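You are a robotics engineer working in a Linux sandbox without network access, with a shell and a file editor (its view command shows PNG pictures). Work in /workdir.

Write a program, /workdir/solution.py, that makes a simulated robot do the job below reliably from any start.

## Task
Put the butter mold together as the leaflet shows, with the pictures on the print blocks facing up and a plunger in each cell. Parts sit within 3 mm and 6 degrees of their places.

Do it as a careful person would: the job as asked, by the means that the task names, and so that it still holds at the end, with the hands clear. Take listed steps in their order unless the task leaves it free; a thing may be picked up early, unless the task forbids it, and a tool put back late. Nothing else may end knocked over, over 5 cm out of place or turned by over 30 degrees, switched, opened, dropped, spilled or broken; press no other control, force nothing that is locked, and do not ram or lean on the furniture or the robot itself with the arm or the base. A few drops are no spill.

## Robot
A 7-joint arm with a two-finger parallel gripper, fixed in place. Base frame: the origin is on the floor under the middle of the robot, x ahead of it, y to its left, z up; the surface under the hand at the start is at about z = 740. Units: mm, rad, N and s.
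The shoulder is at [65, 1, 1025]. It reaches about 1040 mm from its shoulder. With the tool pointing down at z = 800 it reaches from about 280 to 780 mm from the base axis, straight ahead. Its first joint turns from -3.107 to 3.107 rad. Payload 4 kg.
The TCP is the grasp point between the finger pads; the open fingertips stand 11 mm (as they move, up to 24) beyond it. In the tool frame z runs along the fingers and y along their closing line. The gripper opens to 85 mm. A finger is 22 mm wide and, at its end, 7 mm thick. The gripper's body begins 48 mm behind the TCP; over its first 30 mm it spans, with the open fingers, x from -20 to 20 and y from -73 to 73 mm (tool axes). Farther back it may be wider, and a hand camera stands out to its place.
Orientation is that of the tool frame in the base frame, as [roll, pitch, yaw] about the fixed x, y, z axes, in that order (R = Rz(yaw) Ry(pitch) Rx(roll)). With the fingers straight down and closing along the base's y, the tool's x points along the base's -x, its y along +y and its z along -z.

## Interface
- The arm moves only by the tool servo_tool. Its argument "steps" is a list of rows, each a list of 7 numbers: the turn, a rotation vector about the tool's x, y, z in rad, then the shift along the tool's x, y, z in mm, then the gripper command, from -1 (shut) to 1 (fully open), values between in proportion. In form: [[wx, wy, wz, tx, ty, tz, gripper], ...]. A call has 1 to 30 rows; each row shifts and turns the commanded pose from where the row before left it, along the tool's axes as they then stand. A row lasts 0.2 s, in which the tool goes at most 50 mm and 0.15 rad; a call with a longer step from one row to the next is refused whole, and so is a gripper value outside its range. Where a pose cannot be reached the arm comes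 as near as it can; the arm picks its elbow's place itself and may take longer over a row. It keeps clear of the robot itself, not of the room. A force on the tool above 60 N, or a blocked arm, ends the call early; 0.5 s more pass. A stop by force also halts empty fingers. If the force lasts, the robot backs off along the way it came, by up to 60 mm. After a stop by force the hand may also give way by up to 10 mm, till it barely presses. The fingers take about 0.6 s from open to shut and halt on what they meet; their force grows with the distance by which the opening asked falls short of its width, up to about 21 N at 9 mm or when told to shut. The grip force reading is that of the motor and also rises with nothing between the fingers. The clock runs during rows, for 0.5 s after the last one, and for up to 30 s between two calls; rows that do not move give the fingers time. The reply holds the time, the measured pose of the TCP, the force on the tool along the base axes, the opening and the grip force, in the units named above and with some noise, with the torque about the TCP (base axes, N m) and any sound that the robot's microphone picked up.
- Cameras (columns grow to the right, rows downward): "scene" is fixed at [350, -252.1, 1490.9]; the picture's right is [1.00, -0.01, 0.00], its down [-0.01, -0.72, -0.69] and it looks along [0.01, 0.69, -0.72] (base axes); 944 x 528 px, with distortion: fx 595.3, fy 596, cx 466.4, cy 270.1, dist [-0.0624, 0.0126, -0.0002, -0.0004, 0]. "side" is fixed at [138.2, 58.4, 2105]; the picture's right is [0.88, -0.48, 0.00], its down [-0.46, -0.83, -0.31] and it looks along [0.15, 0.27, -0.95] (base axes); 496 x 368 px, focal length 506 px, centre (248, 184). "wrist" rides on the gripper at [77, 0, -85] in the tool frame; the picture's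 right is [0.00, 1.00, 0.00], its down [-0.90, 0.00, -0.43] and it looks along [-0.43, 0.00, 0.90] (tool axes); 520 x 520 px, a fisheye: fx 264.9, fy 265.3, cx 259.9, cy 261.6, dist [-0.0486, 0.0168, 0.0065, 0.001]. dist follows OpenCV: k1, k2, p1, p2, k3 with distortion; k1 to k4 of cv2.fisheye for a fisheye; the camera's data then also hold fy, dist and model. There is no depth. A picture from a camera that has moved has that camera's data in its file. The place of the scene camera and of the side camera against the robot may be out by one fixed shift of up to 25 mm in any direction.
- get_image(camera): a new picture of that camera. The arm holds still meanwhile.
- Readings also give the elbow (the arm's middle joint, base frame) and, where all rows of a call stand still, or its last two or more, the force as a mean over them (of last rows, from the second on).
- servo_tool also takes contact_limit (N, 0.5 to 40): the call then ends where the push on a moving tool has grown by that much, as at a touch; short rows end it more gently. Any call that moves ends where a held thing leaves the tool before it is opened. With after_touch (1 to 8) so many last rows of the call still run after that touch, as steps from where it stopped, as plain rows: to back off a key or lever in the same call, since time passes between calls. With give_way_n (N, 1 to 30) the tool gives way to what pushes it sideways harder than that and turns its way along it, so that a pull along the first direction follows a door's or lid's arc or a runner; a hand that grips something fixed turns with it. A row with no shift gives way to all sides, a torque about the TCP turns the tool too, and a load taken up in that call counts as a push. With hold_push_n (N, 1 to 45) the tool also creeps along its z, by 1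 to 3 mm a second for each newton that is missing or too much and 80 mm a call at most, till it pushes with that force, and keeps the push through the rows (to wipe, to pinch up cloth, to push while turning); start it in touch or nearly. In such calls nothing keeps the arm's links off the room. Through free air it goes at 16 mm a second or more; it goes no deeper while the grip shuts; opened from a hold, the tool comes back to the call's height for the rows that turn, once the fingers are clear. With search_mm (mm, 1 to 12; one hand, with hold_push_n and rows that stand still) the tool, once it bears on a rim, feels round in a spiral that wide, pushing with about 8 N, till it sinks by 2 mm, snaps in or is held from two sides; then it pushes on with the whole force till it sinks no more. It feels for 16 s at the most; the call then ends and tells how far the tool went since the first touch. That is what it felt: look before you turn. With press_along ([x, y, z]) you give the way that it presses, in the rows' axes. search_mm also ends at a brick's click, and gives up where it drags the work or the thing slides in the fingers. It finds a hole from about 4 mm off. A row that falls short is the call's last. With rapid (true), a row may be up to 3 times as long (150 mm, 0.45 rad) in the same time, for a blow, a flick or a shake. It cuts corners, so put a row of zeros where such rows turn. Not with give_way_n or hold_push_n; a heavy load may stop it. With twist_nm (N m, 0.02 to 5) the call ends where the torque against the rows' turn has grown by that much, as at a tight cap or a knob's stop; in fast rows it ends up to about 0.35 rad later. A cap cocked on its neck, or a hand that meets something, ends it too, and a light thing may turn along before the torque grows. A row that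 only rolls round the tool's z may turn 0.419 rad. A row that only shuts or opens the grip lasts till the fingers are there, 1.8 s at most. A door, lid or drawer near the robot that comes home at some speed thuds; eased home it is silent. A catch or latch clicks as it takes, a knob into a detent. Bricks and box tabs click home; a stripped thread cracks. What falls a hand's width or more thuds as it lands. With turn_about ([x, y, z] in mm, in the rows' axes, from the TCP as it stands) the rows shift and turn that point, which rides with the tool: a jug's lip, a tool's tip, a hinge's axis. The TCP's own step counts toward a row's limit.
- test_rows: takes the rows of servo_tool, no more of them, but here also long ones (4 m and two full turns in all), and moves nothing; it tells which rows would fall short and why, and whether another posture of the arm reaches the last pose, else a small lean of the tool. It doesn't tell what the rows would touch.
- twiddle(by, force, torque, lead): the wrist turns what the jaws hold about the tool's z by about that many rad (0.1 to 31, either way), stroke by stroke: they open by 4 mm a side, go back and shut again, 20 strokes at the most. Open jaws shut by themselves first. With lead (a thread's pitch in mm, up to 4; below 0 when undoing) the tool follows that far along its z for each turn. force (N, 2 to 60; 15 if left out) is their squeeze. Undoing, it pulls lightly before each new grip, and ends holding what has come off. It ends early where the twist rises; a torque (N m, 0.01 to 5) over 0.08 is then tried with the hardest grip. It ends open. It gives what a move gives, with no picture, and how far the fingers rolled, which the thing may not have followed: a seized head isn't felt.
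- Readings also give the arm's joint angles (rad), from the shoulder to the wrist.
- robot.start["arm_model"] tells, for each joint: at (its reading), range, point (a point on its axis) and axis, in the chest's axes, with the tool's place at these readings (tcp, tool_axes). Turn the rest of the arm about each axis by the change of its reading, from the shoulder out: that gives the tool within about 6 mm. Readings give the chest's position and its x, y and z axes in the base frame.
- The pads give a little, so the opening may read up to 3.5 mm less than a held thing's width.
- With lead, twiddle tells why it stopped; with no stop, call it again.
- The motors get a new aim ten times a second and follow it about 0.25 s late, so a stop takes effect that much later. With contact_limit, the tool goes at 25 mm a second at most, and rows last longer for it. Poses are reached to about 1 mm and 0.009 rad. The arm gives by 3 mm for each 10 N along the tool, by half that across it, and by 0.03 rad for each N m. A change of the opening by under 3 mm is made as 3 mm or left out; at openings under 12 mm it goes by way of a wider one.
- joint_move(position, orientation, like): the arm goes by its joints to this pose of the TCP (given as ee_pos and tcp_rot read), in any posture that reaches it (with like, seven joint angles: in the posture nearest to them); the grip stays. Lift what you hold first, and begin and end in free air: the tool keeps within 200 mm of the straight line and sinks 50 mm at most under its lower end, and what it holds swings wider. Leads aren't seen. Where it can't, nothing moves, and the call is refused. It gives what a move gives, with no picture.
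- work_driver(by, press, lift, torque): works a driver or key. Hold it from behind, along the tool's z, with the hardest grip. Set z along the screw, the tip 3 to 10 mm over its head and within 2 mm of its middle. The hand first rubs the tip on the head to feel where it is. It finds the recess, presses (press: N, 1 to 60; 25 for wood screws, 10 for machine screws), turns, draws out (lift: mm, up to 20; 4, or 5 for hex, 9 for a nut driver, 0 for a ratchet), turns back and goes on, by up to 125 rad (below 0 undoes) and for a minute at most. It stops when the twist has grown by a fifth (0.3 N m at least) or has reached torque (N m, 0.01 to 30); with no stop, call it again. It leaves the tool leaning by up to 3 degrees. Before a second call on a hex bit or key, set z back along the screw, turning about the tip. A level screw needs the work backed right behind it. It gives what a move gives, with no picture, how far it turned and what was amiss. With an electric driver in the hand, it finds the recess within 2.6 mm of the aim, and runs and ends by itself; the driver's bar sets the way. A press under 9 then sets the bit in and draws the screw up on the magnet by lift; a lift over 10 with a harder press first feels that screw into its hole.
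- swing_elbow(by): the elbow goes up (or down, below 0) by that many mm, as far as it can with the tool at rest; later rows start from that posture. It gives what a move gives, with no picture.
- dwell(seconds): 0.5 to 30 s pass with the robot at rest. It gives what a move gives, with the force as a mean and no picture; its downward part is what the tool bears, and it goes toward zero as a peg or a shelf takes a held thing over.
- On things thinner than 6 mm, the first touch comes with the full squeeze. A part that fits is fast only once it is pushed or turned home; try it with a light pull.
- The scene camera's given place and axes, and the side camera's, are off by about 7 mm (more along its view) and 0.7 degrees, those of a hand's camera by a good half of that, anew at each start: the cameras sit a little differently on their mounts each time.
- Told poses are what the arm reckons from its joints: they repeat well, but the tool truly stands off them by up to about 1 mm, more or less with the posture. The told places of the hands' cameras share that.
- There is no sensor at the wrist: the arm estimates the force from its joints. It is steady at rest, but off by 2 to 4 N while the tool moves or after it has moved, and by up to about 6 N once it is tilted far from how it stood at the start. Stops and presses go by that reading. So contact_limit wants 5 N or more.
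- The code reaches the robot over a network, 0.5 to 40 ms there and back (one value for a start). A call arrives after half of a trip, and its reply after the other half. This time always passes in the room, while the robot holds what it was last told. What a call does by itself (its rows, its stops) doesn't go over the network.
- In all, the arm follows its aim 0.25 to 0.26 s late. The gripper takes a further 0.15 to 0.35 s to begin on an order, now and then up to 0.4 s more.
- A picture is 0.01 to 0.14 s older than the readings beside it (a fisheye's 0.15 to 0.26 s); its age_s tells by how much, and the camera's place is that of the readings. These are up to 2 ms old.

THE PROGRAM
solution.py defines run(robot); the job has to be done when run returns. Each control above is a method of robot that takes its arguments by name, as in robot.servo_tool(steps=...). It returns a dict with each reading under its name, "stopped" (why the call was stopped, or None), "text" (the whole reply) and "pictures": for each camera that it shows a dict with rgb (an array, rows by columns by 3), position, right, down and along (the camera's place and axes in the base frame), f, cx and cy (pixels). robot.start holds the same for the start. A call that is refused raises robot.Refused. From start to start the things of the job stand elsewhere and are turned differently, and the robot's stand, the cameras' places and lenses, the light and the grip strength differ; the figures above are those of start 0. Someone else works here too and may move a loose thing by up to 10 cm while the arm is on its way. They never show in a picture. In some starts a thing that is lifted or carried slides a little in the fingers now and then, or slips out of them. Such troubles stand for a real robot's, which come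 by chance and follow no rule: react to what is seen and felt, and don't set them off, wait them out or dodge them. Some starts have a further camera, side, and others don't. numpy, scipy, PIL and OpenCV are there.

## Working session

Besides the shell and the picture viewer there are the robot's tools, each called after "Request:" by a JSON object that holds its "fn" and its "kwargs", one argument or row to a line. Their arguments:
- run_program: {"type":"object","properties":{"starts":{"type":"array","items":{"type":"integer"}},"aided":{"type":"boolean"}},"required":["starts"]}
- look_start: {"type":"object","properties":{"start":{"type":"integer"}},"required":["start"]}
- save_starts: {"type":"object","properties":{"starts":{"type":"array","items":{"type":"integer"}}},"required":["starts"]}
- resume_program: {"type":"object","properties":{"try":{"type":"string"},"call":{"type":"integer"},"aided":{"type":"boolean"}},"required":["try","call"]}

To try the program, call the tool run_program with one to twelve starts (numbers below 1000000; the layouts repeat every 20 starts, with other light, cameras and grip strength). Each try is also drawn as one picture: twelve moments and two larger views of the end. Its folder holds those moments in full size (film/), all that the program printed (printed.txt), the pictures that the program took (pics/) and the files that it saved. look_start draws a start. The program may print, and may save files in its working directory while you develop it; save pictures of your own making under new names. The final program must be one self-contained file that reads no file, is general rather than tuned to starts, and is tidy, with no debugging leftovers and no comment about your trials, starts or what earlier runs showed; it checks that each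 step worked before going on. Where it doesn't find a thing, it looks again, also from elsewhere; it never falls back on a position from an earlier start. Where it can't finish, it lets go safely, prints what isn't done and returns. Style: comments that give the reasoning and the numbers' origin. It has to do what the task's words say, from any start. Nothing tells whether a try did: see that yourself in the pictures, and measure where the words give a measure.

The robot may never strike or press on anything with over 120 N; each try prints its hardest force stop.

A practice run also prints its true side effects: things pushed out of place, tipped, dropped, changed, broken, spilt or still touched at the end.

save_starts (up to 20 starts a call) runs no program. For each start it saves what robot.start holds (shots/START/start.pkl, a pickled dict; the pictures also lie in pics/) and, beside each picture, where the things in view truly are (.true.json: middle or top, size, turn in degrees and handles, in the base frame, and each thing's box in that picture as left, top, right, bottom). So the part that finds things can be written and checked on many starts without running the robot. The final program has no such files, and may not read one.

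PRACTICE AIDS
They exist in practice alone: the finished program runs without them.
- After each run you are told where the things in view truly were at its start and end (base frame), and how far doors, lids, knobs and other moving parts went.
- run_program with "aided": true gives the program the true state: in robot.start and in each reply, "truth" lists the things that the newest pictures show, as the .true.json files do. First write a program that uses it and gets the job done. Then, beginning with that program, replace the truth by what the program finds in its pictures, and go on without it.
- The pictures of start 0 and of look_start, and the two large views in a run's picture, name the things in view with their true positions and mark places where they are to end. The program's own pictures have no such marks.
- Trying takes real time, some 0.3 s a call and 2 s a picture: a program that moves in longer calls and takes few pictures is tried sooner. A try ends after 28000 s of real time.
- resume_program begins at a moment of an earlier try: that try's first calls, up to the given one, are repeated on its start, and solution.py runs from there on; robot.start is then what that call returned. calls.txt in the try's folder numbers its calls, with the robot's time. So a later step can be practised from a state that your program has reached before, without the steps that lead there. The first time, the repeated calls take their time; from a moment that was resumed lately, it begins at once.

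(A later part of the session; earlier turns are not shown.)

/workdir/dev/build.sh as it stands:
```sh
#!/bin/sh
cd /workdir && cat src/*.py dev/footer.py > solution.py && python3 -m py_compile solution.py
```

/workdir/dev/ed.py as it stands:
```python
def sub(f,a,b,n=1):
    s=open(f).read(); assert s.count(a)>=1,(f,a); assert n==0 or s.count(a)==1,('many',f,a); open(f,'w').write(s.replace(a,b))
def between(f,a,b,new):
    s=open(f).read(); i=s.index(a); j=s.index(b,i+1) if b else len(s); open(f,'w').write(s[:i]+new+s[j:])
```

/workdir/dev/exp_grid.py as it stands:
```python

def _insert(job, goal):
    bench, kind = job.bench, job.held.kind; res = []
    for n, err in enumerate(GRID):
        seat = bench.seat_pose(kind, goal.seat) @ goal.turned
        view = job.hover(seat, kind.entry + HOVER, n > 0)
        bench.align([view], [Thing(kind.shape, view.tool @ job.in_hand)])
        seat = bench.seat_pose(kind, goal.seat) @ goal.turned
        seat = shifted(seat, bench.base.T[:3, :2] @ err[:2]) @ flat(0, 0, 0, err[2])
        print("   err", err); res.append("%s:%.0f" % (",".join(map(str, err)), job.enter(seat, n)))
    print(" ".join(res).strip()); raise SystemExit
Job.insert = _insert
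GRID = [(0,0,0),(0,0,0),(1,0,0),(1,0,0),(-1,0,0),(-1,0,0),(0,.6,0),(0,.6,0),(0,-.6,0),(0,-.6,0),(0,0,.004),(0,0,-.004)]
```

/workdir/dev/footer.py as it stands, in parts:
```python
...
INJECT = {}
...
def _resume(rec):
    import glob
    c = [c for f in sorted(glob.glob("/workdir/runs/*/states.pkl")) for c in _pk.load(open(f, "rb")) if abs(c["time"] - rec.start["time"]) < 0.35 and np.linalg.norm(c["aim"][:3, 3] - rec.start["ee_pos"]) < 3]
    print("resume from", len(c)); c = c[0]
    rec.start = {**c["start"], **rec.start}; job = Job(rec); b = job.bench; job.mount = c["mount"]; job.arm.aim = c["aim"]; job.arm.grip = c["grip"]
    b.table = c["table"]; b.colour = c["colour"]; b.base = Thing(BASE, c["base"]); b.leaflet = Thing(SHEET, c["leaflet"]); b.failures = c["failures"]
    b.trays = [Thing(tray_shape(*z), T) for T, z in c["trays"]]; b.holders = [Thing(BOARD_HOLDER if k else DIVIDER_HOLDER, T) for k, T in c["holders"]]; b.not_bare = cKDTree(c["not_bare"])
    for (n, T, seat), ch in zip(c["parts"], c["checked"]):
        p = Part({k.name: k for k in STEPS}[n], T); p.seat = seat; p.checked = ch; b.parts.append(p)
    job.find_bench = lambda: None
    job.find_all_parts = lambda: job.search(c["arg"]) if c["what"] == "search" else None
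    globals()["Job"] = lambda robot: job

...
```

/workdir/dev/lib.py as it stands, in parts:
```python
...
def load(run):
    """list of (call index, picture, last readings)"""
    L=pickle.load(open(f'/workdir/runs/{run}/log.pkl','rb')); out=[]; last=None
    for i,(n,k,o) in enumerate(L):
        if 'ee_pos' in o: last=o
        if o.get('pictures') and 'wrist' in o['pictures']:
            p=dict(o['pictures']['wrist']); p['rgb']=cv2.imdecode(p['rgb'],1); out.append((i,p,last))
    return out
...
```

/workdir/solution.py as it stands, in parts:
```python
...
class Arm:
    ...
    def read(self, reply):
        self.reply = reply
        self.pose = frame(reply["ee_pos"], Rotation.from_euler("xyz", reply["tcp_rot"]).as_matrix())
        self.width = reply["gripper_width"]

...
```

```bash
cd /workdir && python3 - <<'E'
exec(open('/workdir/dev/ed.py').read())
sub('dev/footer.py','''abs(c["time"] - rec.start["time"]) < 0.35 and''','''abs(c["time"] - rec.start["time"]) < 25 and''')
sub('dev/footer.py','''    print("resume from", len(c)); c = c[0]''','''    c = min(c, key=lambda c: np.linalg.norm(c["aim"][:3, 3] - rec.start["ee_pos"]) + 9 * (c["run"] != INJECT.get("run", c["run"]))); print("resume", c["run"], c["call"], c["what"])''')
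sub('dev/footer.py','''c = [c for f in sorted(glob''','''c = [dict(c, run=f.split("/")[-2][:3]) for f in sorted(glob''')
E
sh dev/build.sh; cat dev/exp_grid.py >> solution.py; python3 - <<'E'
import pickle
for r,k in (('46',135),('47',150),('54',247)):
    print([(c['call'],c['time'],c['what']) for c in pickle.load(open(f'/workdir/runs/024_start{r}/states.pkl','rb')) if abs(c['call']-k)<3])
E
```

```text
[(134, 258.5, 'advance')]
[(149, 296.5, 'advance')]
[(246, 462.9, 'advance')]
```

Request:
{"fn": "resume_program", "kwargs": {
  "try": "024_start46",
  "call": 135
}}

```text
start 46: the program crashed; ended at 262 s after 0 calls; force stops 0; side effects: none; picture: runs/028_start46/film.png
truly, at the start (base frame, mm): marble mold base middle [471.0, 332.0, 752.0], turned 63.0 degrees; print block middle [582.0, 65.0, 754.0], turned -48.0 degrees; print block middle [633.0, 112.0, 754.0], turned -48.0 degrees; print block middle [685.0, 159.0, 754.0], turned -48.0 degrees; print block middle [748.0, 202.0, 754.0], turned 67.0 degrees; grooved side board middle [200.0, 564.0, 775.0], turned 58.0 degrees; grooved side board middle [251.0, 531.0, 775.0], turned 58.0 degrees; mold divider middle [259.0, 396.0, 777.0], turned 58.0 degrees; mold divider middle [289.0, 442.0, 777.0], turned 58.0 degrees; mold divider middle [318.0, 488.0, 777.0], turned 58.0 degrees; mold divider middle [348.0, 535.0, 777.0], turned 58.0 degrees; mold divider middle [377.0, 581.0, 777.0], turned 58.0 degrees; mold clamp middle [885.0, 114.0, 767.0], turned 31.0 degrees; mold clamp middle [833.0, 82.0, 771.0], turned 79.0 degrees; butter plunger middle [634.0, 7.0, 780.0], turned -48.0 degrees; butter plunger middle [712.0, 20.0, 780.0], turned 140.0 degrees
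truly, at the end (base frame, mm): marble mold base middle [471.0, 332.0, 752.0], turned 63.0 degrees; print block middle [484.0, 356.0, 769.0], turned -26.0 degrees; print block middle [460.0, 308.0, 769.0], turned -27.0 degrees; print block middle [435.0, 260.0, 769.0], turned -26.0 degrees; print block middle [508.0, 405.0, 769.0], turned 153.0 degrees; grooved side board middle [200.0, 564.0, 775.0], turned 58.0 degrees; grooved side board middle [496.0, 320.0, 785.0], turned 64.0 degrees; mold divider middle [259.0, 396.0, 777.0], turned 58.0 degrees; mold divider middle [289.0, 442.0, 777.0], turned 58.0 degrees; mold divider middle [318.0, 488.0, 777.0], turned 58.0 degrees; mold divider middle [348.0, 535.0, 777.0], turned 58.0 degrees; mold divider middle [377.0, 581.0, 777.0], turned 58.0 degrees; mold clamp middle [885.0, 114.0, 767.0], turned 31.0 degrees; mold clamp middle [833.0, 82.0, 771.0], turned 79.0 degrees; butter plunger middle [634.0, 7.0, 780.0], turned -48.0 degrees; butter plunger middle [712.0, 20.0, 780.0], turned 140.0 degrees

Traceback (most recent call last):
  File "solution.py", line 2133, in run
    if "arm_model" not in robot.start or robot.start["time"] > 1: _resume(REC)
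                                                                  ~~~~~~~^^^^^
  File "solution.py", line 2106, in _resume
    c = min(c, key=lambda c: np.linalg.norm(c["aim"][:3, 3] - rec.start["ee_pos"]) + 9 * (c["run"] != INJECT.get("run", c["run"]))); print("resume", c["run"], c["call"], c["what"])
ValueError: min() iterable argument is empty
```

Request:
{"fn": "resume_program", "kwargs": {
  "try": "024_start46",
  "call": 134
}}

```text
start 46: the program ran to its end; ended at 430 s after 142 calls; force stops 0; side effects: mold side1 is still touched; picture: runs/029_start46/film.png
truly, at the start (base frame, mm): marble mold base middle [471.0, 332.0, 752.0], turned 63.0 degrees; print block middle [582.0, 65.0, 754.0], turned -48.0 degrees; print block middle [633.0, 112.0, 754.0], turned -48.0 degrees; print block middle [685.0, 159.0, 754.0], turned -48.0 degrees; print block middle [748.0, 202.0, 754.0], turned 67.0 degrees; grooved side board middle [200.0, 564.0, 775.0], turned 58.0 degrees; grooved side board middle [251.0, 531.0, 775.0], turned 58.0 degrees; mold divider middle [259.0, 396.0, 777.0], turned 58.0 degrees; mold divider middle [289.0, 442.0, 777.0], turned 58.0 degrees; mold divider middle [318.0, 488.0, 777.0], turned 58.0 degrees; mold divider middle [348.0, 535.0, 777.0], turned 58.0 degrees; mold divider middle [377.0, 581.0, 777.0], turned 58.0 degrees; mold clamp middle [885.0, 114.0, 767.0], turned 31.0 degrees; mold clamp middle [833.0, 82.0, 771.0], turned 79.0 degrees; butter plunger middle [634.0, 7.0, 780.0], turned -48.0 degrees; butter plunger middle [712.0, 20.0, 780.0], turned 140.0 degrees
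truly, at the end (base frame, mm): marble mold base middle [471.0, 332.0, 752.0], turned 63.0 degrees; print block middle [484.0, 356.0, 769.0], turned -26.0 degrees; print block middle [460.0, 308.0, 769.0], turned -27.0 degrees; print block middle [435.0, 260.0, 769.0], turned -26.0 degrees; print block middle [508.0, 405.0, 769.0], turned 153.0 degrees; grooved side board middle [447.0, 345.0, 785.0], turned -117.0 degrees; grooved side board middle [496.0, 320.0, 785.0], turned 63.0 degrees; mold divider middle [259.0, 396.0, 777.0], turned 58.0 degrees; mold divider middle [289.0, 442.0, 777.0], turned 58.0 degrees; mold divider middle [318.0, 488.0, 777.0], turned 58.0 degrees; mold divider middle [348.0, 535.0, 777.0], turned 58.0 degrees; mold divider middle [377.0, 581.0, 777.0], turned 58.0 degrees; mold clamp middle [885.0, 114.0, 767.0], turned 31.0 degrees; mold clamp middle [833.0, 82.0, 771.0], turned 79.0 degrees; butter plunger middle [634.0, 7.0, 780.0], turned -48.0 degrees; butter plunger middle [712.0, 20.0, 780.0], turned 140.0 degrees
resume 024 134 advance
0,0,0:0 0,0,0:-0 1,0,0:1 1,0,0:2 -1,0,0:-1 -1,0,0:-1 0,0.6,0:1 0,0.6,0:0 0,-0.6,0:0 0,-0.6,0:0 0,0,0.004:0 0,0,-0.004:0
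```

Request:
{"fn": "resume_program", "kwargs": {
  "try": "024_start47",
  "call": 149
}}

```text
start 47: the program ran to its end; ended at 464 s after 141 calls; force stops 0; side effects: mold side2 is still touched; picture: runs/030_start47/film.png
truly, at the start (base frame, mm): marble mold base middle [434.0, 386.0, 752.0], turned -143.0 degrees; print block middle [479.0, 175.0, 754.0], turned -45.0 degrees; print block middle [529.0, 225.0, 754.0], turned -45.0 degrees; print block middle [578.0, 274.0, 754.0], turned -45.0 degrees; print block middle [757.0, 418.0, 750.0], turned 156.0 degrees; grooved side board middle [110.0, 672.0, 775.0], turned 42.0 degrees; grooved side board middle [151.0, 627.0, 775.0], turned 42.0 degrees; mold divider middle [123.0, 494.0, 777.0], turned 42.0 degrees; mold divider middle [164.0, 531.0, 777.0], turned 42.0 degrees; mold divider middle [204.0, 568.0, 777.0], turned 42.0 degrees; mold divider middle [245.0, 605.0, 777.0], turned 42.0 degrees; mold divider middle [286.0, 642.0, 777.0], turned 42.0 degrees; mold clamp middle [643.0, 111.0, 771.0], turned 0.0 degrees; mold clamp middle [763.0, 204.0, 769.0], turned 57.0 degrees; butter plunger middle [535.0, 120.0, 780.0], turned -45.0 degrees; butter plunger middle [584.0, 170.0, 780.0], turned -45.0 degrees
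truly, at the end (base frame, mm): marble mold base middle [434.0, 386.0, 752.0], turned -143.0 degrees; print block middle [412.0, 371.0, 769.0], turned -53.0 degrees; print block middle [455.0, 403.0, 769.0], turned -53.0 degrees; print block middle [498.0, 436.0, 769.0], turned -53.0 degrees; print block middle [369.0, 338.0, 769.0], turned -143.0 degrees; grooved side board middle [110.0, 672.0, 775.0], turned 42.0 degrees; grooved side board middle [451.0, 364.0, 785.0], turned 37.0 degrees; mold divider middle [123.0, 494.0, 777.0], turned 42.0 degrees; mold divider middle [164.0, 531.0, 777.0], turned 42.0 degrees; mold divider middle [204.0, 568.0, 777.0], turned 42.0 degrees; mold divider middle [245.0, 605.0, 777.0], turned 42.0 degrees; mold divider middle [286.0, 642.0, 777.0], turned 42.0 degrees; mold clamp middle [643.0, 111.0, 771.0], turned 0.0 degrees; mold clamp middle [763.0, 204.0, 769.0], turned 57.0 degrees; butter plunger middle [535.0, 120.0, 780.0], turned -45.0 degrees; butter plunger middle [584.0, 170.0, 780.0], turned -45.0 degrees
resume 024 149 advance
0,0,0:-0 0,0,0:0 1,0,0:-0 1,0,0:-0 -1,0,0:-0 -1,0,0:0 0,0.6,0:0 0,0.6,0:1 0,-0.6,0:1 0,-0.6,0:1 0,0,0.004:1 0,0,-0.004:1
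```

Request:
{"fn": "resume_program", "kwargs": {
  "try": "024_start54",
  "call": 246
}}

```text
start 54: the program ran to its end; ended at 599 s after 87 calls; force stops 0; side effects: mold divider1 is still touched; picture: runs/031_start54/film.png
truly, at the start (base frame, mm): marble mold base middle [322.0, 442.0, 752.0], turned -141.0 degrees; print block middle [508.0, 138.0, 754.0], turned -42.0 degrees; print block middle [555.0, 190.0, 754.0], turned -42.0 degrees; print block middle [602.0, 241.0, 754.0], turned -42.0 degrees; print block middle [728.0, 323.0, 750.0], turned -96.0 degrees; grooved side board middle [134.0, 669.0, 775.0], turned 45.0 degrees; grooved side board middle [177.0, 626.0, 775.0], turned 45.0 degrees; mold divider middle [156.0, 492.0, 777.0], turned 45.0 degrees; mold divider middle [194.0, 531.0, 777.0], turned 45.0 degrees; mold divider middle [233.0, 570.0, 777.0], turned 45.0 degrees; mold divider middle [272.0, 609.0, 777.0], turned 45.0 degrees; mold divider middle [311.0, 648.0, 777.0], turned 45.0 degrees; mold clamp middle [645.0, 66.0, 771.0], turned -42.0 degrees; mold clamp middle [785.0, 217.0, 769.0], turned 105.0 degrees; butter plunger middle [565.0, 85.0, 780.0], turned -42.0 degrees; butter plunger middle [612.0, 137.0, 780.0], turned -42.0 degrees
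truly, at the end (base frame, mm): marble mold base middle [322.0, 442.0, 752.0], turned -141.0 degrees; print block middle [343.0, 460.0, 769.0], turned -51.0 degrees; print block middle [259.0, 391.0, 769.0], turned 39.0 degrees; print block middle [385.0, 494.0, 769.0], turned -51.0 degrees; print block middle [301.0, 426.0, 769.0], turned -50.0 degrees; grooved side board middle [304.0, 465.0, 785.0], turned -141.0 degrees; grooved side board middle [340.0, 421.0, 785.0], turned 39.0 degrees; mold divider middle [364.0, 477.0, 797.0], turned 40.0 degrees; mold divider middle [322.0, 443.0, 797.0], turned 39.0 degrees; mold divider middle [280.0, 409.0, 797.0], turned 39.0 degrees; mold divider middle [238.0, 374.0, 797.0], turned 39.0 degrees; mold divider middle [312.0, 648.0, 777.0], turned 45.0 degrees; mold clamp middle [645.0, 66.0, 771.0], turned -42.0 degrees; mold clamp middle [785.0, 217.0, 769.0], turned 105.0 degrees; butter plunger middle [565.0, 85.0, 780.0], turned -42.0 degrees; butter plunger middle [612.0, 137.0, 780.0], turned -42.0 degrees
resume 024 246 advance
0,0,0:1 0,0,0:1 1,0,0:53 1,0,0:52 -1,0,0:0 -1,0,0:0 0,0.6,0:1 0,0.6,0:1 0,-0.6,0:1 0,-0.6,0:1 0,0,0.004:0 0,0,-0.004:0
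```

```bash
cd /workdir && grep -h "err\|hook\|after\|in hand" runs/029*/dbg.txt | sed -n 9,18p | cut -c1-110;  grep -h "err\|rubbed\|after" runs/031*/dbg.txt | cut -c1-120
```

```text
   in hand [ 0.  -0.  -0.  -0.5  0.6 -0.2] 0.85 width 12.0
   err (1, 0, 0)
   hook -1 [-5.1 -2.8 -1.5] [-16.6, -16.6]
   after  [ 2.3 -0.2  1.3 -7.   0.7 -4.6] stopped in row [-1.1  0.4 -2.1]
   in hand [ 0.   0.  -0.  -0.6  0.5  1.5] 0.84 width 12.0
   err (1, 0, 0)
   hook -1 [-3.3 -3.7 -1.6] [-16.6, -16.6]
   after  [ 1.9  0.1  1.9 -1.4 -6.9 -3.3] stopped in row [-1.1  0.3 -1.8]
   in hand [ 0.1 -0.   0.  -1.   0.   0.7] 0.87 width 12.0
   err (-1, 0, 0)
   err (0, 0, 0)
   after  [-0.5 -0.5  0.6 -2.4 -2.8 -3.8]  [-1.4 -1.9  5.1]
   err (0, 0, 0)
   after  [-0.  -0.6 51.5 -2.2 -4.7 -2. ] stopped in row [ 1.1 -1.2  0.1]
   rubbed [-0.6 -0.3  0.6 -2.2 -0.7 -4. ]  [-2.  -3.6  2.6]
   err (1, 0, 0)
   after  [ 0.4  0.2 52.8 -0.2 -4.8  5.9] stopped in row [ 1.5 -0.7  0.2]
   rubbed [ 1.1  0.7 52.6  4.8 -3.7  5.9]  [ 1.1 -1.3  7.9]
   err (1, 0, 0)
   after  [-0.1  0.2 52.6  2.7  1.8  7.2] stopped in row [ 0.4  0.3 -0.5]
   rubbed [ 0.1  0.6 52.3  1.7  1.8  2.2]  [-1.1 -0.9  8.4]
   err (-1, 0, 0)
   after  [ 0.3 -0.1  0.5  4.6 -0.9  3.2]  [ 0.5 -3.1  6. ]
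   err (-1, 0, 0)
   after  [ 0.4 -0.1  0.3  4.4 -0.7 -1.7]  [ 0.9 -1.4  5. ]
   err (0, 0.6, 0)
   after  [-0.5 -0.5  0.6  2.6 -1.2 -3.2] stopped in row [-0.8 -0.7  1. ]
   err (0, 0.6, 0)
   after  [-0.6 -0.1  0.5  4.8 -0.6 -1.5]  [-0.6 -0.4  4.9]
   err (0, -0.6, 0)
   after  [-0.1 -0.1 51.3  3.  -1.   1.2] stopped in row [1.  0.6 1.8]
   rubbed [-0.4  0.1  5.2  5.   1.  -5.8]  [0.8 1.4 2.2]
   after  [-0.1  0.4  0.7  3.  -2.   1.2]  [-1.5 -1.7  4.6]
   err (0, -0.6, 0)
   after  [-0.4  0.4  0.8  4.8 -2.5  1.7] stopped in row [ 1.1 -0.6 -1. ]
   err (0, 0, 0.004)
   after  [-0.7  0.4  0.3 -3.9 -2.3  1.9]  [-0.7 -3.5  5.4]
   err (0, 0, -0.004)
   after  [-0.   0.6  0.1  1.2 -4.9  1.2]  [ 0.1 -1.2  3.8]
```

```bash
cd /workdir && cat dev/build.sh && sh dev/build.sh && wc -l src/* solution.py && cat src/00_head.py src/10_geom.py
```

```text
#!/bin/sh
cd /workdir && cat src/*.py dev/footer.py > solution.py && python3 -m py_compile solution.py
    12 src/00_head.py
    89 src/10_geom.py
   370 src/20_vision.py
   175 src/22_search.py
    45 src/23_calib.py
   192 src/25_parts.py
   141 src/30_arm.py
   294 src/40_bench.py
   253 src/50_plan.py
   480 src/60_job.py
  2139 solution.py
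  4190 total
import copy
import functools
import heapq
import itertools

import cv2
import numpy as np
from scipy import ndimage
from scipy.optimize import least_squares
from scipy.spatial import ConvexHull, cKDTree
from scipy.spatial.transform import Rotation
VERBOSE = False  #DBG


# ---------------------------------------------------------------- poses

UP = np.array([0, 0, 1.0])


def turn(rotvec):
    return cv2.Rodrigues(np.asarray(rotvec, float))[0]


def rotvec_of(R):
    return Rotation.from_matrix(R).as_rotvec()


def frame(p=(0, 0, 0), R=None):
    T = np.eye(4)
    T[:3, 3] = p
    if R is not None:
        T[:3, :3] = R
    return T


def flat(x, y, z, yaw=0.0):
    """The pose of a thing that stands level."""
    return frame((x, y, z), turn((0, 0, yaw)))


def apply(T, points):
    return np.asarray(points, float) @ T[:3, :3].T + T[:3, 3]


def inverse(T):
    return frame(-T[:3, :3].T @ T[:3, 3], T[:3, :3].T)


def shifted(T, shift):
    """T moved along the axes of the frame that it is given in."""
    return frame(T[:3, 3] + shift, T[:3, :3])


def stepped(T, step):
    """T moved by step[:3] and turned by step[3:] in its own axes."""
    return T @ frame(step[:3], turn(step[3:]))


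def parts_of(T):
    """T as a shift and a rotation vector."""
    return np.r_[T[:3, 3], rotvec_of(T[:3, :3])]


def yaw_of(T):
    return np.arctan2(T[1, 0], T[0, 0])


def tilt_of(T):
    return np.arccos(np.clip(T[2, 2], -1, 1))


def wrap(angle, period=2 * np.pi):
    return (angle + period / 2) % period - period / 2


def hand_pose(p, heading, lean=0.0):
    """Fingers down, the camera's side towards heading; lean swings the tips that way."""
    return frame(p, turn((0, 0, heading)) @ np.diag([1.0, -1, -1]) @ turn((0, lean, 0)))


def box(x0, x1, y0, y1, z0, z1):
    return [[min(x0, x1), min(y0, y1), z0], [max(x0, x1), max(y0, y1), z1]]


def box_distance(points, boxes):
    """Distance of each point from the nearest box, below zero inside it."""
    gap = np.maximum(boxes[:, 0] - points[:, None], points[:, None] - boxes[:, 1])
    return (np.linalg.norm(np.maximum(gap, 0), axis=2) + np.minimum(gap.max(2), 0)).min(1)


def first_hit(starts, ways, boxes):
    """How many times its way each ray runs till it meets a box; infinite if it meets none."""
    ways = np.where(np.abs(ways) < 1e-9, 1e-9, ways)[:, None]
    a, b = ((boxes[:, side] - starts[:, None]) / ways for side in (0, 1))
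    enter, leave = np.maximum(np.minimum(a, b).max(2), 0), np.maximum(a, b).min(2)
    return np.where(leave > enter, enter, np.inf).min(1)


def blocked(points, eye, boxes):
    """Which of the sight lines from the points to the eye pass through a box."""
    return first_hit(points, eye - points, boxes) < 1
```

```bash
cd /workdir && cat src/60_job.py
```

```text
# ---------------------------------------------------------------- the job

TABLE_HEIGHT = 740.0
NUDGES = [(0, 0), (0, 0), (0, 0.7), (0, -0.7), (0.8, 0), (-0.8, 0), (1.5, 0.5), (-1.5, -0.5), (0.5, -1.3), (-0.5, 1.3)]


class Unfinished(Exception):
    """The job can't go on."""


class Hitch(Exception):
    """A step went wrong, and the things round a place have to be looked at anew."""

    def __init__(self, what, where):
        super().__init__(what)
        self.where = np.array(where)


class Job:
    def __init__(self, robot):
        self.robot, self.arm = robot, Arm(robot)
        self.bench = Bench(TABLE_HEIGHT)
        self.mount = MOUNT
        # The part between the fingers, its grip, and its pose in the tool frame.
        self.held = self.grip = self.in_hand = None

    # ---- moving and looking

    def look(self):
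        picture = self.robot.get_image(camera="wrist")["pictures"]["wrist"]
        return View(picture, self.arm.pose @ self.mount, self.arm.pose, self.arm.width)

    def move(self, *goals, speed=1.0):
        stop = self.arm.move(*goals, speed=speed)
        self.check_hold()
        if stop:
            print("   move stop:", stop, self.arm.reply["joint angles"])  #DBG
            raise Hitch("the arm was held up", self.arm.pose[:3, 3])

    def rise(self, by):
        self.move(shifted(self.arm.aim, by * UP), speed=0.5)

    def travel(self, goal):
        load = Thing(self.held.shape, self.in_hand) if self.held else None
        route = plan_route(self.arm, self.arm.aim, goal, self.arm.width, self.bench.obstacles(), load)
        if route is None:
            raise Hitch("there is no safe way for the hand", goal[:3, 3])
        self.move(*route)

    def straighten(self):
        """Brings the empty arm into the posture with the elbow up, by its joints over the leaflet's top if need be."""
        arm = self.arm
        if not arm.raise_elbow():
            high = self.high_pose(arm.bearing(arm.pose[:3, 3]))
            arm.move(*plan_route(arm, arm.aim, high, arm.width, self.bench.obstacles()) or [])
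            if arm.pose[2, 3] > high[2, 3] - 20:
                arm.unfold(high)

    def check_hold(self):
        if self.held and (not self.grip.keeps(self.arm.width) or "left the tool" in (self.arm.reply["stopped"] or "")):
            part, self.held = self.held, None
            raise Hitch("a %s slipped out" % part.kind.name, (self.arm.pose @ self.in_hand)[:3, 3])

    def look_at(self, target, height, swing=0.0, lean=0.0, back=0.0):
        """A view with the TCP this high over the table and back from the target, the camera turned by swing.

        The hand stays nearer to the robot, or higher, where reach or room ask for it.
        """
        bearing = self.arm.bearing(target)
        outward, heading = (np.array([np.cos(a), np.sin(a), 0]) for a in (bearing, bearing + swing))
        obstacles = self.bench.obstacles()
        for higher, nearer in sorted(itertools.product(range(0, 200, 30), range(-195, 400, 15)),
                                     key=lambda step: step[0] + abs(step[1])):
            p = np.r_[target[:2], self.bench.table + height + higher] - back * heading - nearer * outward
            T = hand_pose(p, self.arm.bearing(p) + swing, lean)
            if self.arm.reaches(T) and clearance(T, self.arm.width, obstacles) > 20:
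                self.travel(T)
                return self.look()
        raise Hitch("there is no place to look from", target)

    # ---- finding things

    def overview(self, bearing):
        """Three views from above the leaflet's top (270 mm), which together show a metre of the table."""
        views = []
        for b in bearing + np.array([0, -0.45, 0.45]):
            self.travel(self.high_pose(b))
            views.append(self.look())
        return views

    def high_pose(self, bearing):
        p = self.arm.shoulder + 430 * np.array([np.cos(bearing), np.sin(bearing), 0])
        return hand_pose((p[0], p[1], self.bench.table + 350), bearing, 0.35)

    def find_bench(self):
        """Finds base, leaflet and trays, and the wrist camera's true mount."""
        arm, bench = self.arm, self.bench
        # The scene camera is aimed at the work, so the search begins where its axis meets the table.
        scene = self.robot.start["pictures"]["scene"]
        eye, along = np.array(scene["position"]), np.array(scene["along"])
        ahead = arm.bearing(eye + along * (bench.table - eye[2]) / along[2])
        arm.move(shifted(arm.pose, max(bench.table + 350 - arm.pose[2, 3], 0) * UP))
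        arm.unfold(self.high_pose(ahead))
        for bearing in ahead + np.array([0, 0.3, -0.3, 0.7, -0.7]):
            views = self.overview(bearing)
            centre = arm.shoulder + 560 * np.array([np.cos(bearing), np.sin(bearing), 0])
            bench.learn_colour(views, centre)
            T = bench.spot_base(views, centre)
            if T is None:
                continue
            bench.base = Thing(BASE, T)
            if not bench.find_leaflet(views, T[:3, 3], arm.bearing(T[:3, 3])):
                continue
            # Turns and leans of the hand tell the mount's error apart from the base's place.
            close = [self.look_at(T[:3, 3], *pose) for pose in (
                (160, -2.6, 0, 40), (150, -1.3, -0.25, 80), (140, -1.3, 0.45, -20), (100, 0.4, 0, 20),
                (140, 1.3, 0.45, -20), (160, 2.6, 0, 40), (200, 0, 0, 40))]
            self.mount, bench.base.T = calibrate(BASE, T, views + close)
            bench.table = bench.base.T[2, 3]
            print("base", bench.base.T[:3, 3], np.degrees(yaw_of(bench.base.T)), "mount", self.mount[:3, 3] - MOUNT[:3, 3], np.array([agreement(BASE, bench.base.T, [view], ()) for view in close]))  #DBG
            if (min(agreement(BASE, bench.base.T, [view], ()) for view in close) > 0.7
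                    and bench.find_leaflet(views + close[-1:], T[:3, 3], arm.bearing(T[:3, 3]))
                    and bench.find_trays(views, T[:3, 3])):
                bench.find_bare_table(views, T[:3, 3])
                return
        raise Unfinished("the base, the leaflet or a tray was not found")

    def find_all_parts(self):
        bench = self.bench
        for tray in bench.trays:
            views = [self.look_at(tray.T[:3, 3], *pose) for pose in (
                (220, 0, 0.25, 60), (210, 1.4), (210, 0, 0, 90), (210, -1.4))]
            bench.find_parts(views, tray.T[:3, 3], 330)
        bench.note_holders()
        print("missing", [bench.missing(kind) for kind in STEPS])  #DBG

    def look_round(self, centre):
        """Slanting views of a place from all sides, and one from above."""
        return [self.look_at(centre, *pose) for pose in (
            (150, -1.3, 0.45, 170), (150, -0.9, -0.15, -20), (150, 0, 0, -20), (160, 0, 0, 80),
            (150, 0, 0.45, 190), (150, 0.9, -0.15, -20), (150, 1.3, 0.45, 170))]

    def search(self, where):
        """Finds out what became of the parts round a place, and looks elsewhere for any that are still missing."""
        arm, bench = self.arm, self.bench
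        arm.set_opening(85)
        self.straighten()
        places = [thing.T[:3, 3] for thing in [bench.base] + bench.trays]
        places.sort(key=lambda place: np.linalg.norm(place - where))
        beyond = [arm.shoulder + 1.35 * (place - arm.shoulder) for place in places]
        for centre in [where] + places + beyond:
            self.explore(self.look_round(centre), centre)
            print("   missing", [bench.missing(kind) for kind in STEPS], "call", len(REC.log))  #DBG
            if not any(bench.missing(kind) for kind in STEPS):
                return

    def explore(self, views, centre):
        self.bench.find_mold(views)
        self.bench.forget_moved(views, centre)
        self.bench.find_fallen(views, centre)
        self.bench.find_parts(views, centre, 250)

    def inspect(self):
        """Looks the mold over from four sides. Parts that don't sit in their seats count as loose again."""
        bench = self.bench
        self.arm.set_opening(85)
        views = [self.look_at(bench.base.T[:3, 3], *pose) for pose in (
            (170, -1.4, 0, 10), (170, 0, 0, 0), (160, 0, 0.3, 150), (170, 1.4, 0, 10))]
        if not bench.align(views):
            raise Hitch("the mold has moved", bench.base.T[:3, 3])
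        for part in bench.check_seats(views):
            raise Hitch("a %s is not in its seat" % part.kind.name, part.middle)

    # ---- taking and letting go

    def refit(self, part, views):
        """Measures a part anew. Returns whether it is still about where it was."""
        others = self.bench.screens(but=[part])
        if part.level:
            T = snap(part.shape, part.T, views, others, level_ranges(part.shape, 4))
            T, agreed = fit(part.shape, T, views, others, (3, 3, 0.15, 1e-9, 1e-9, 0.05))
        else:
            T, agreed = fit(part.shape, part.T, views, others, (0.7, 0.7, 0.7, 0.01, 0.01, 0.01))
        print("   refit", parts_of(inverse(part.T) @ T) * MR, round(agreed, 2))  #DBG
        if agreed > 0.5:
            part.T = T
        return agreed > 0.5

    def take(self, part, grip):
        arm = self.arm
        self.straighten()
        arm.set_opening(min(grip.width + PICK_ROOM, (arm.grip + 1) * 42.5))
        self.travel(grip.drawn_back(part.T))
        arm.set_opening(grip.width + PICK_ROOM)
        above = self.look()
        if not self.refit(part, [above]):
            raise Hitch("a %s is not where it was" % part.kind.name, part.middle)
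        self.move(part.T @ grip.tool @ frame((0, 0, -20)))
        arm.press(part.T @ grip.tool, 8)
        if np.linalg.norm((part.T @ grip.tool - arm.pose)[:3, 3]) < 3 and self.refit(part, [above, self.look()]):
            if np.linalg.norm((part.T @ grip.tool - arm.pose)[:3, 3]) > 1:
                arm.press(part.T @ grip.tool, 8)
            # The pads square the part up across the closing line; along them it stays as it stood.
            offset = parts_of(inverse(arm.pose @ inverse(grip.tool) @ grip.pads) @ part.T @ grip.pads)
            arm.set_opening(0)
            print("   offset", offset * MR, "width", arm.width, arm.reply["grip_force"], arm.reply["force"])  #DBG
            if grip.keeps(arm.width):
                self.held, self.grip = part, grip
                offset *= (1, 0, 1, 0, 1, grip.on_peg)
                self.in_hand = stepped(inverse(grip.tool) @ grip.pads, offset) @ inverse(grip.pads)
                self.bench.parts.remove(part)
                self.rise(self.bench.lift_needed(part) or 30)
                return
            arm.set_opening(grip.width + PICK_ROOM)
        self.move(grip.drawn_back(part.T))
        raise Hitch("a %s could not be gripped" % part.kind.name, part.middle)

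    def let_go(self, T):
        """Releases the part, which stands at T, and draws the hand back. Returns the part."""
        part, self.held = Part(self.held.kind, T), None
        self.bench.parts.append(part)
        self.arm.set_opening(self.arm.width + RELEASE_ROOM)
        back = self.grip.drawn_back(T) - T @ self.grip.tool
        self.move(shifted(self.arm.aim, back[:3, 3]), speed=0.5)
        return part

    def hover(self, T, height, knocked):
        """Brings the held part over T and measures how it sits in the hand. Returns the view from there."""
        goal = shifted(T @ inverse(self.in_hand), height * UP)
        if np.linalg.norm((goal - self.arm.aim)[:2, 3]) > 15 or np.linalg.norm(parts_of(inverse(goal) @ self.arm.aim)[3:]) > 0.3:
            self.travel(shifted(goal, LOOK_STEP * UP))
        else:
            self.move(shifted(self.arm.aim, max(goal[2, 3] - self.arm.aim[2, 3], 0) * UP), shifted(goal, LOOK_STEP * UP))
        higher = self.look()
        self.move(goal)
        view = self.look()
        self.measure_in_hand(view.shared_with(higher), knocked)
        return view

    def measure_in_hand(self, view, knocked):
        """The part can sink and swivel between the pads, and roll about its peg, but not move across them.

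        One picture tells a shift along the sight line poorly, so the part is taken to sit as
        before unless a slide, or else any such move, is clearly borne out.
        """
        shape, others = self.held.shape, self.bench.screens()
        before = view.tool @ self.in_hand
        pads = before @ self.grip.pads
        pivot = stepped(self.grip.pads, (0, 0, 0, 0, np.arctan2(pads[2, 0], pads[2, 2]), 0))
        roll = 0.13 * self.grip.on_peg
        best = None
        # Each guess: how far the part has sunk, the ranges round that, the doubt then, and the edge points it must gain.
        for sunk, ranges, doubt, needed in (
                (0, (0, 0, 0, 0, 0), (0.3, 0.3, 0.3, 0.004, 0.004), 0),
                (5, (0, 0, 5, 0, 0), (0.3, 0.3, 1.5, 0.004, 0.004), 2),
                (2, (4, 0, 7, 0, 0.2 if knocked else 0.08), (1.5, 0.3, 1.5, 0.004, 0.03), 2 if knocked else 4)):
            T = snap(shape, shifted(before, -sunk * UP), [view], others, ranges + (roll,), pivot)
            T, agreed = fit(shape, T, [view], others, doubt + (0.004 + roll / 5,), pivot=pivot)
            if best is None or advantage(shape, T, best, view, others) > needed:
                best = T
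        print("   in hand", parts_of(inverse(before @ pivot) @ best @ pivot) * MR, round(agreement(shape, best, [view], others), 2), "width", self.arm.width)  #DBG
        self.in_hand = inverse(view.tool) @ best

    def lower(self, T, start, end=-3.5):
        """Lowers the held part from start to end over T, or till it bears on something. Returns how far over T it is then."""
        goal = T @ inverse(self.in_hand)
        self.move(shifted(goal, start * UP))
        stop = self.arm.press(shifted(goal, end * UP), 8)
        self.check_hold()
        print("   after " if stop or end < 0 else "   passed", parts_of(inverse(T) @ self.arm.pose @ self.in_hand) * MR, (stop or "")[:14], np.array(self.arm.reply["force"]))  #DBG
        return (self.arm.pose - goal)[2, 3]

    # ---- putting down

    def insert(self, goal):
        arm, bench, kind = self.arm, self.bench, self.held.kind
        # The arm lands within half a millimetre, which is all the play there is. So a part that
        # catches is lifted, measured again and tried a little along or across the mold.
        for attempt, nudge in enumerate(NUDGES):
            seat = bench.seat_pose(kind, goal.seat) @ goal.turned
            view = self.hover(seat, kind.entry + HOVER, attempt > 0 or not self.held.level)
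            if not bench.align([view], [Thing(kind.shape, view.tool @ self.in_hand)]):
                raise Hitch("the mold has moved", bench.base.T[:3, 3])
            seat = bench.seat_pose(kind, goal.seat) @ goal.turned
            height = self.enter(shifted(seat, bench.base.T[:3, :2] @ nudge), attempt)
            if height < 0.6 * kind.snag:
                if height < -1.5:
                    # No touch yet: the part sits higher in the fingers than it seemed.
                    arm.press(shifted(arm.aim, -6 * UP), 6)
                self.let_go(seat).seat = goal.seat
                return
        raise Hitch("a %s does not go in" % kind.name, seat[:3, 3])

    def enter(self, seat, attempt):
        """Works the held part down into a seat. Returns how far over it the part ends."""
        kind = self.held.kind
        if kind is BOARDS:
            # A board passes the blocks, which may stand out a little, 2 mm further out.
            height = self.lower(stepped(seat, (0, -2, 0, 0, 0, 0)), kind.entry + 3, 14)
            return height if height > 16 else self.hook_in(seat, (145.9, 0, 0), 10, 0.035, attempt)
        if kind is CLAMPS:
            height = self.lower(seat, kind.entry + 3, 12)
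            return height if height > 14 else self.hook_in(seat, (7, 0, 22.5), 6.1, 0.25, attempt)
        height = self.lower(seat, kind.entry + 3)
        if height > 0.6 * kind.snag and kind is not PLUNGERS:
            # A block is held low enough to slide any way on the rim it rests on; a divider would swivel but for the
            # way across the pads. Friction and the arm's give swallow the first millimetre.
            ways = [(np.cos(a), np.sin(a) * (kind is BLOCKS)) for a in ALL_ROUND[::2]]
            self.arm.rub([size * self.bench.base.T[:3, :2] @ way for size in (1.2, 2.4) for way in ways] + [np.zeros(3)] * 6, 8)
            self.check_hold()
            height = (self.arm.pose @ self.in_hand - seat)[2, 3]
            print("   rubbed", parts_of(inverse(seat) @ self.arm.pose @ self.in_hand) * MR, (self.arm.reply["stopped"] or "")[:60], np.array(self.arm.reply["force"]))  #DBG
            if 2 < height < kind.entry - 5:
                height = self.lower(seat, height + 1)
        return height

    def hook_in(self, seat, edge, rim, tilt, attempt):
        """Dips one edge of the held part into its slot, moves it up to the slot's wall, levels the part and lowers it.

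        The slots for boards and clamps have no lead-in, but their walls line a tilted part up.
        edge is a point on the part's lower edge, and rim the slot's depth. Returns how far over the seat the part ends.
        """
        def pose(side, along, height, angle):
            pivot = frame(np.multiply(edge, (side, 1, 1)))
            return stepped(seat @ pivot, (along * side, 0, height, 0, angle * side, 0)) @ inverse(pivot) @ inverse(self.in_hand)

        # Halfway down its tilt the one edge is in the slot and the other still clears the rim.
        dip = rim - edge[0] * tilt
        ways = []
        for side in BOTH:
            way = [pose(side, *step) for step in ((-2, rim + 4, tilt), (-2, dip, tilt), (1.7, dip, tilt), (1.7, rim - 3, 0))]
            room = min(clearance(T, self.arm.width, self.bench.obstacles()) for T in way)
            if room > 0.5 and all(self.arm.reaches(T, easy=True) for T in way):
                ways.append((-room, side, way))
        if not ways:
            return self.lower(seat, rim + 3)
        _, side, way = sorted(ways)[attempt % len(ways)]
        self.move(way[0], speed=0.5)
        if self.arm.press(way[1], 8):
            print("   dip stopped")  #DBG
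            return rim
        self.move(*way[2:], speed=0.5)
        print("   hook", side, np.array(self.arm.reply["force"]), [round(w[0], 1) for w in ways])  #DBG
        return self.lower(stepped(seat, (0.8 * side, 0, 0, 0, 0, 0)), rim - 3.5)

    def set_down(self, goal):
        """Puts the held part on a free spot and looks how it stands there."""
        self.hover(goal.T, HOVER, True)
        if self.lower(goal.T, HOVER - 2) < -2:
            self.arm.press(shifted(self.arm.aim, -5 * UP), 6)
        self.search(self.let_go(goal.T).middle)

    def put_aside(self):
        """Frees the hand of a part that did not get to its goal."""
        part = Part(self.held.kind, self.arm.aim @ self.in_hand)
        for rest in itertools.chain(*part.kind.rests):
            goals = [goal for goal in free_spots(self.arm, self.bench, part, rest)
                     if strain(self.arm, goal.T @ self.grip.tool) is not None and (goal.T @ self.grip.tool)[2, 2] < -0.25]
            for goal in sorted(goals, key=lambda goal: goal.cost + strain(self.arm, goal.T @ self.grip.tool)):
                if tightness(self.arm, self.grip, goal.T, RELEASE_ROOM, HOVER, self.bench.obstacles()) is not None:
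                    return self.set_down(goal)
        raise Unfinished("there is no place to set a %s down" % part.kind.name)

    def drag(self, part, tool, shift):
        """Slides a part that no grip reaches by pressing on it with the shut fingertips."""
        arm = self.arm
        self.straighten()
        arm.set_opening(0)
        self.travel(shifted(tool, 25 * UP))
        was = part.T
        if not self.refit(part, [self.look()]):
            raise Hitch("a %s is not where it was" % part.kind.name, part.middle)
        tool = shifted(tool, (part.T - was)[:3, 3])
        if arm.press(shifted(tool, -10 * UP), 6):
            arm.rub([u * shift for u in np.r_[0, 0, np.linspace(0, 1, 26), 1, 1]], 6)
        arm.move(shifted(arm.aim, 35 * UP), speed=0.5)
        part.T = shifted(part.T, shift)
        self.search(part.middle)

    # ---- the steps

    def advance(self, kind):
        """Seats one part of this kind, or else does something that brings one nearer to that."""
        arm, bench = self.arm, self.bench
        loose = [part for part in bench.loose(kind) if bench.lift_needed(part)] or bench.loose(kind)
        # A fallen part may lean on others or lie in their way, so it goes first.
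        fallen = [part for part in loose if tilt_of(part.T) > 0.1 or part.T[2, 3] > bench.table + 10]
        for group in (fallen, [part for part in loose if part not in fallen]):
            plan = plan_seating(arm, bench, group) or first(plan_step(arm, bench, part) for part in group)
            if plan:
                return self.transfer(*plan)
            for part in group:
                plan = plan_drag(arm, bench, part)
                if plan:
                    print(kind.name, "drag", plan[1], "call", len(REC.log))  #DBG
                    return self.drag(part, *plan)
        in_the_way = [part for part in bench.parts if part.seat is None and (
            part.gap(bench.base) < 5 or any(part.gap(other, 60) < 60 for other in loose if other is not part))]
        plan = first(plan_relay(arm, bench, part, range(len(part.kind.rests)), lambda stage: True) for part in in_the_way)
        if plan is None:
            raise Unfinished("no %s can be taken" % kind.name)
        return self.transfer(*plan)

    def transfer(self, part, grip, goal):
        print(part.kind.name, "to", goal.seat, "lean", round(np.arccos(min(1, -(part.T @ grip.tool)[2, 2])), 2), "t", self.arm.reply["time"], "call", len(REC.log), "width", grip.width, "cost", round(grip.cost, 2), "end lean", round(np.arccos(min(1, -(goal.T @ grip.tool)[2, 2])), 2))  #DBG
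        # The attempt counts as failed unless it gets to its end.
        self.bench.failures.append(part.T @ grip.tool)
        self.take(part, grip)
        if goal.seat is None:
            self.set_down(goal)
        else:
            self.insert(goal)
        self.bench.failures.pop()

    def back_off(self):
        """Gets clear of whatever the hand is among: a full hand upwards, an empty one the way it points."""
        way = UP if self.held else -self.arm.aim[:3, 2]
        self.arm.move(shifted(self.arm.aim, 30 * way), speed=0.5)
        self.check_hold()

    def assemble(self):
        """Does the leaflet's steps in their order, and goes on to the next only when one has been seen to be done."""
        bench = self.bench
        hitch = None
        # The 17 parts and the five inspections take 22 rounds if nothing goes wrong.
        for _ in range(70):
            try:
                if hitch:
                    self.back_off()
                    if self.held:
                        self.put_aside()
                    self.search(hitch.where)
                    hitch = None
                kind = next((kind for kind in STEPS if bench.free_seats(kind)), None)
                if bench.unchecked() and bench.unchecked() is not kind:
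                    self.inspect()
                elif kind is None:
                    return
                elif bench.loose(kind):
                    self.advance(kind)
                else:
                    self.search(bench.base.T[:3, 3])
                    if bench.free_seats(kind) and not bench.loose(kind):
                        raise Unfinished("a %s was not found" % kind.name)
            except Hitch as new:
                print("Hitch:", new)
                print("   at", new.where, "call", len(REC.log))  #DBG
                hitch = new
        raise Unfinished("too many steps went wrong")

    def give_up(self):
        """Sets what the hand holds down on whatever is under it, and takes the hand away."""
        arm = self.arm
        if self.held:
            arm.press(shifted(arm.aim, (self.bench.table - arm.aim[2, 3]) * UP), 6)
            arm.set_opening(arm.width + RELEASE_ROOM)
            self.held = None
        self.back_off()
        arm.move(shifted(arm.aim, 60 * UP))


def first(answers):
    return next(filter(None, answers), None)


MR = np.array([1, 1, 1, 1000, 1000, 1000])  #DBG


def run(robot):
    job = Job(robot)
    try:
        job.find_bench()
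        job.find_all_parts()
        job.assemble()
    except (Unfinished, Hitch, robot.Refused) as reason:
        job.give_up()
        left = ["%d of the %ss" % (len(job.bench.free_seats(kind)), kind.name) for kind in STEPS if job.bench.free_seats(kind)]
        print("Not done: %s. Not in place: %s." % (reason, ", ".join(left) or "none that is known, but the last look failed"))
```

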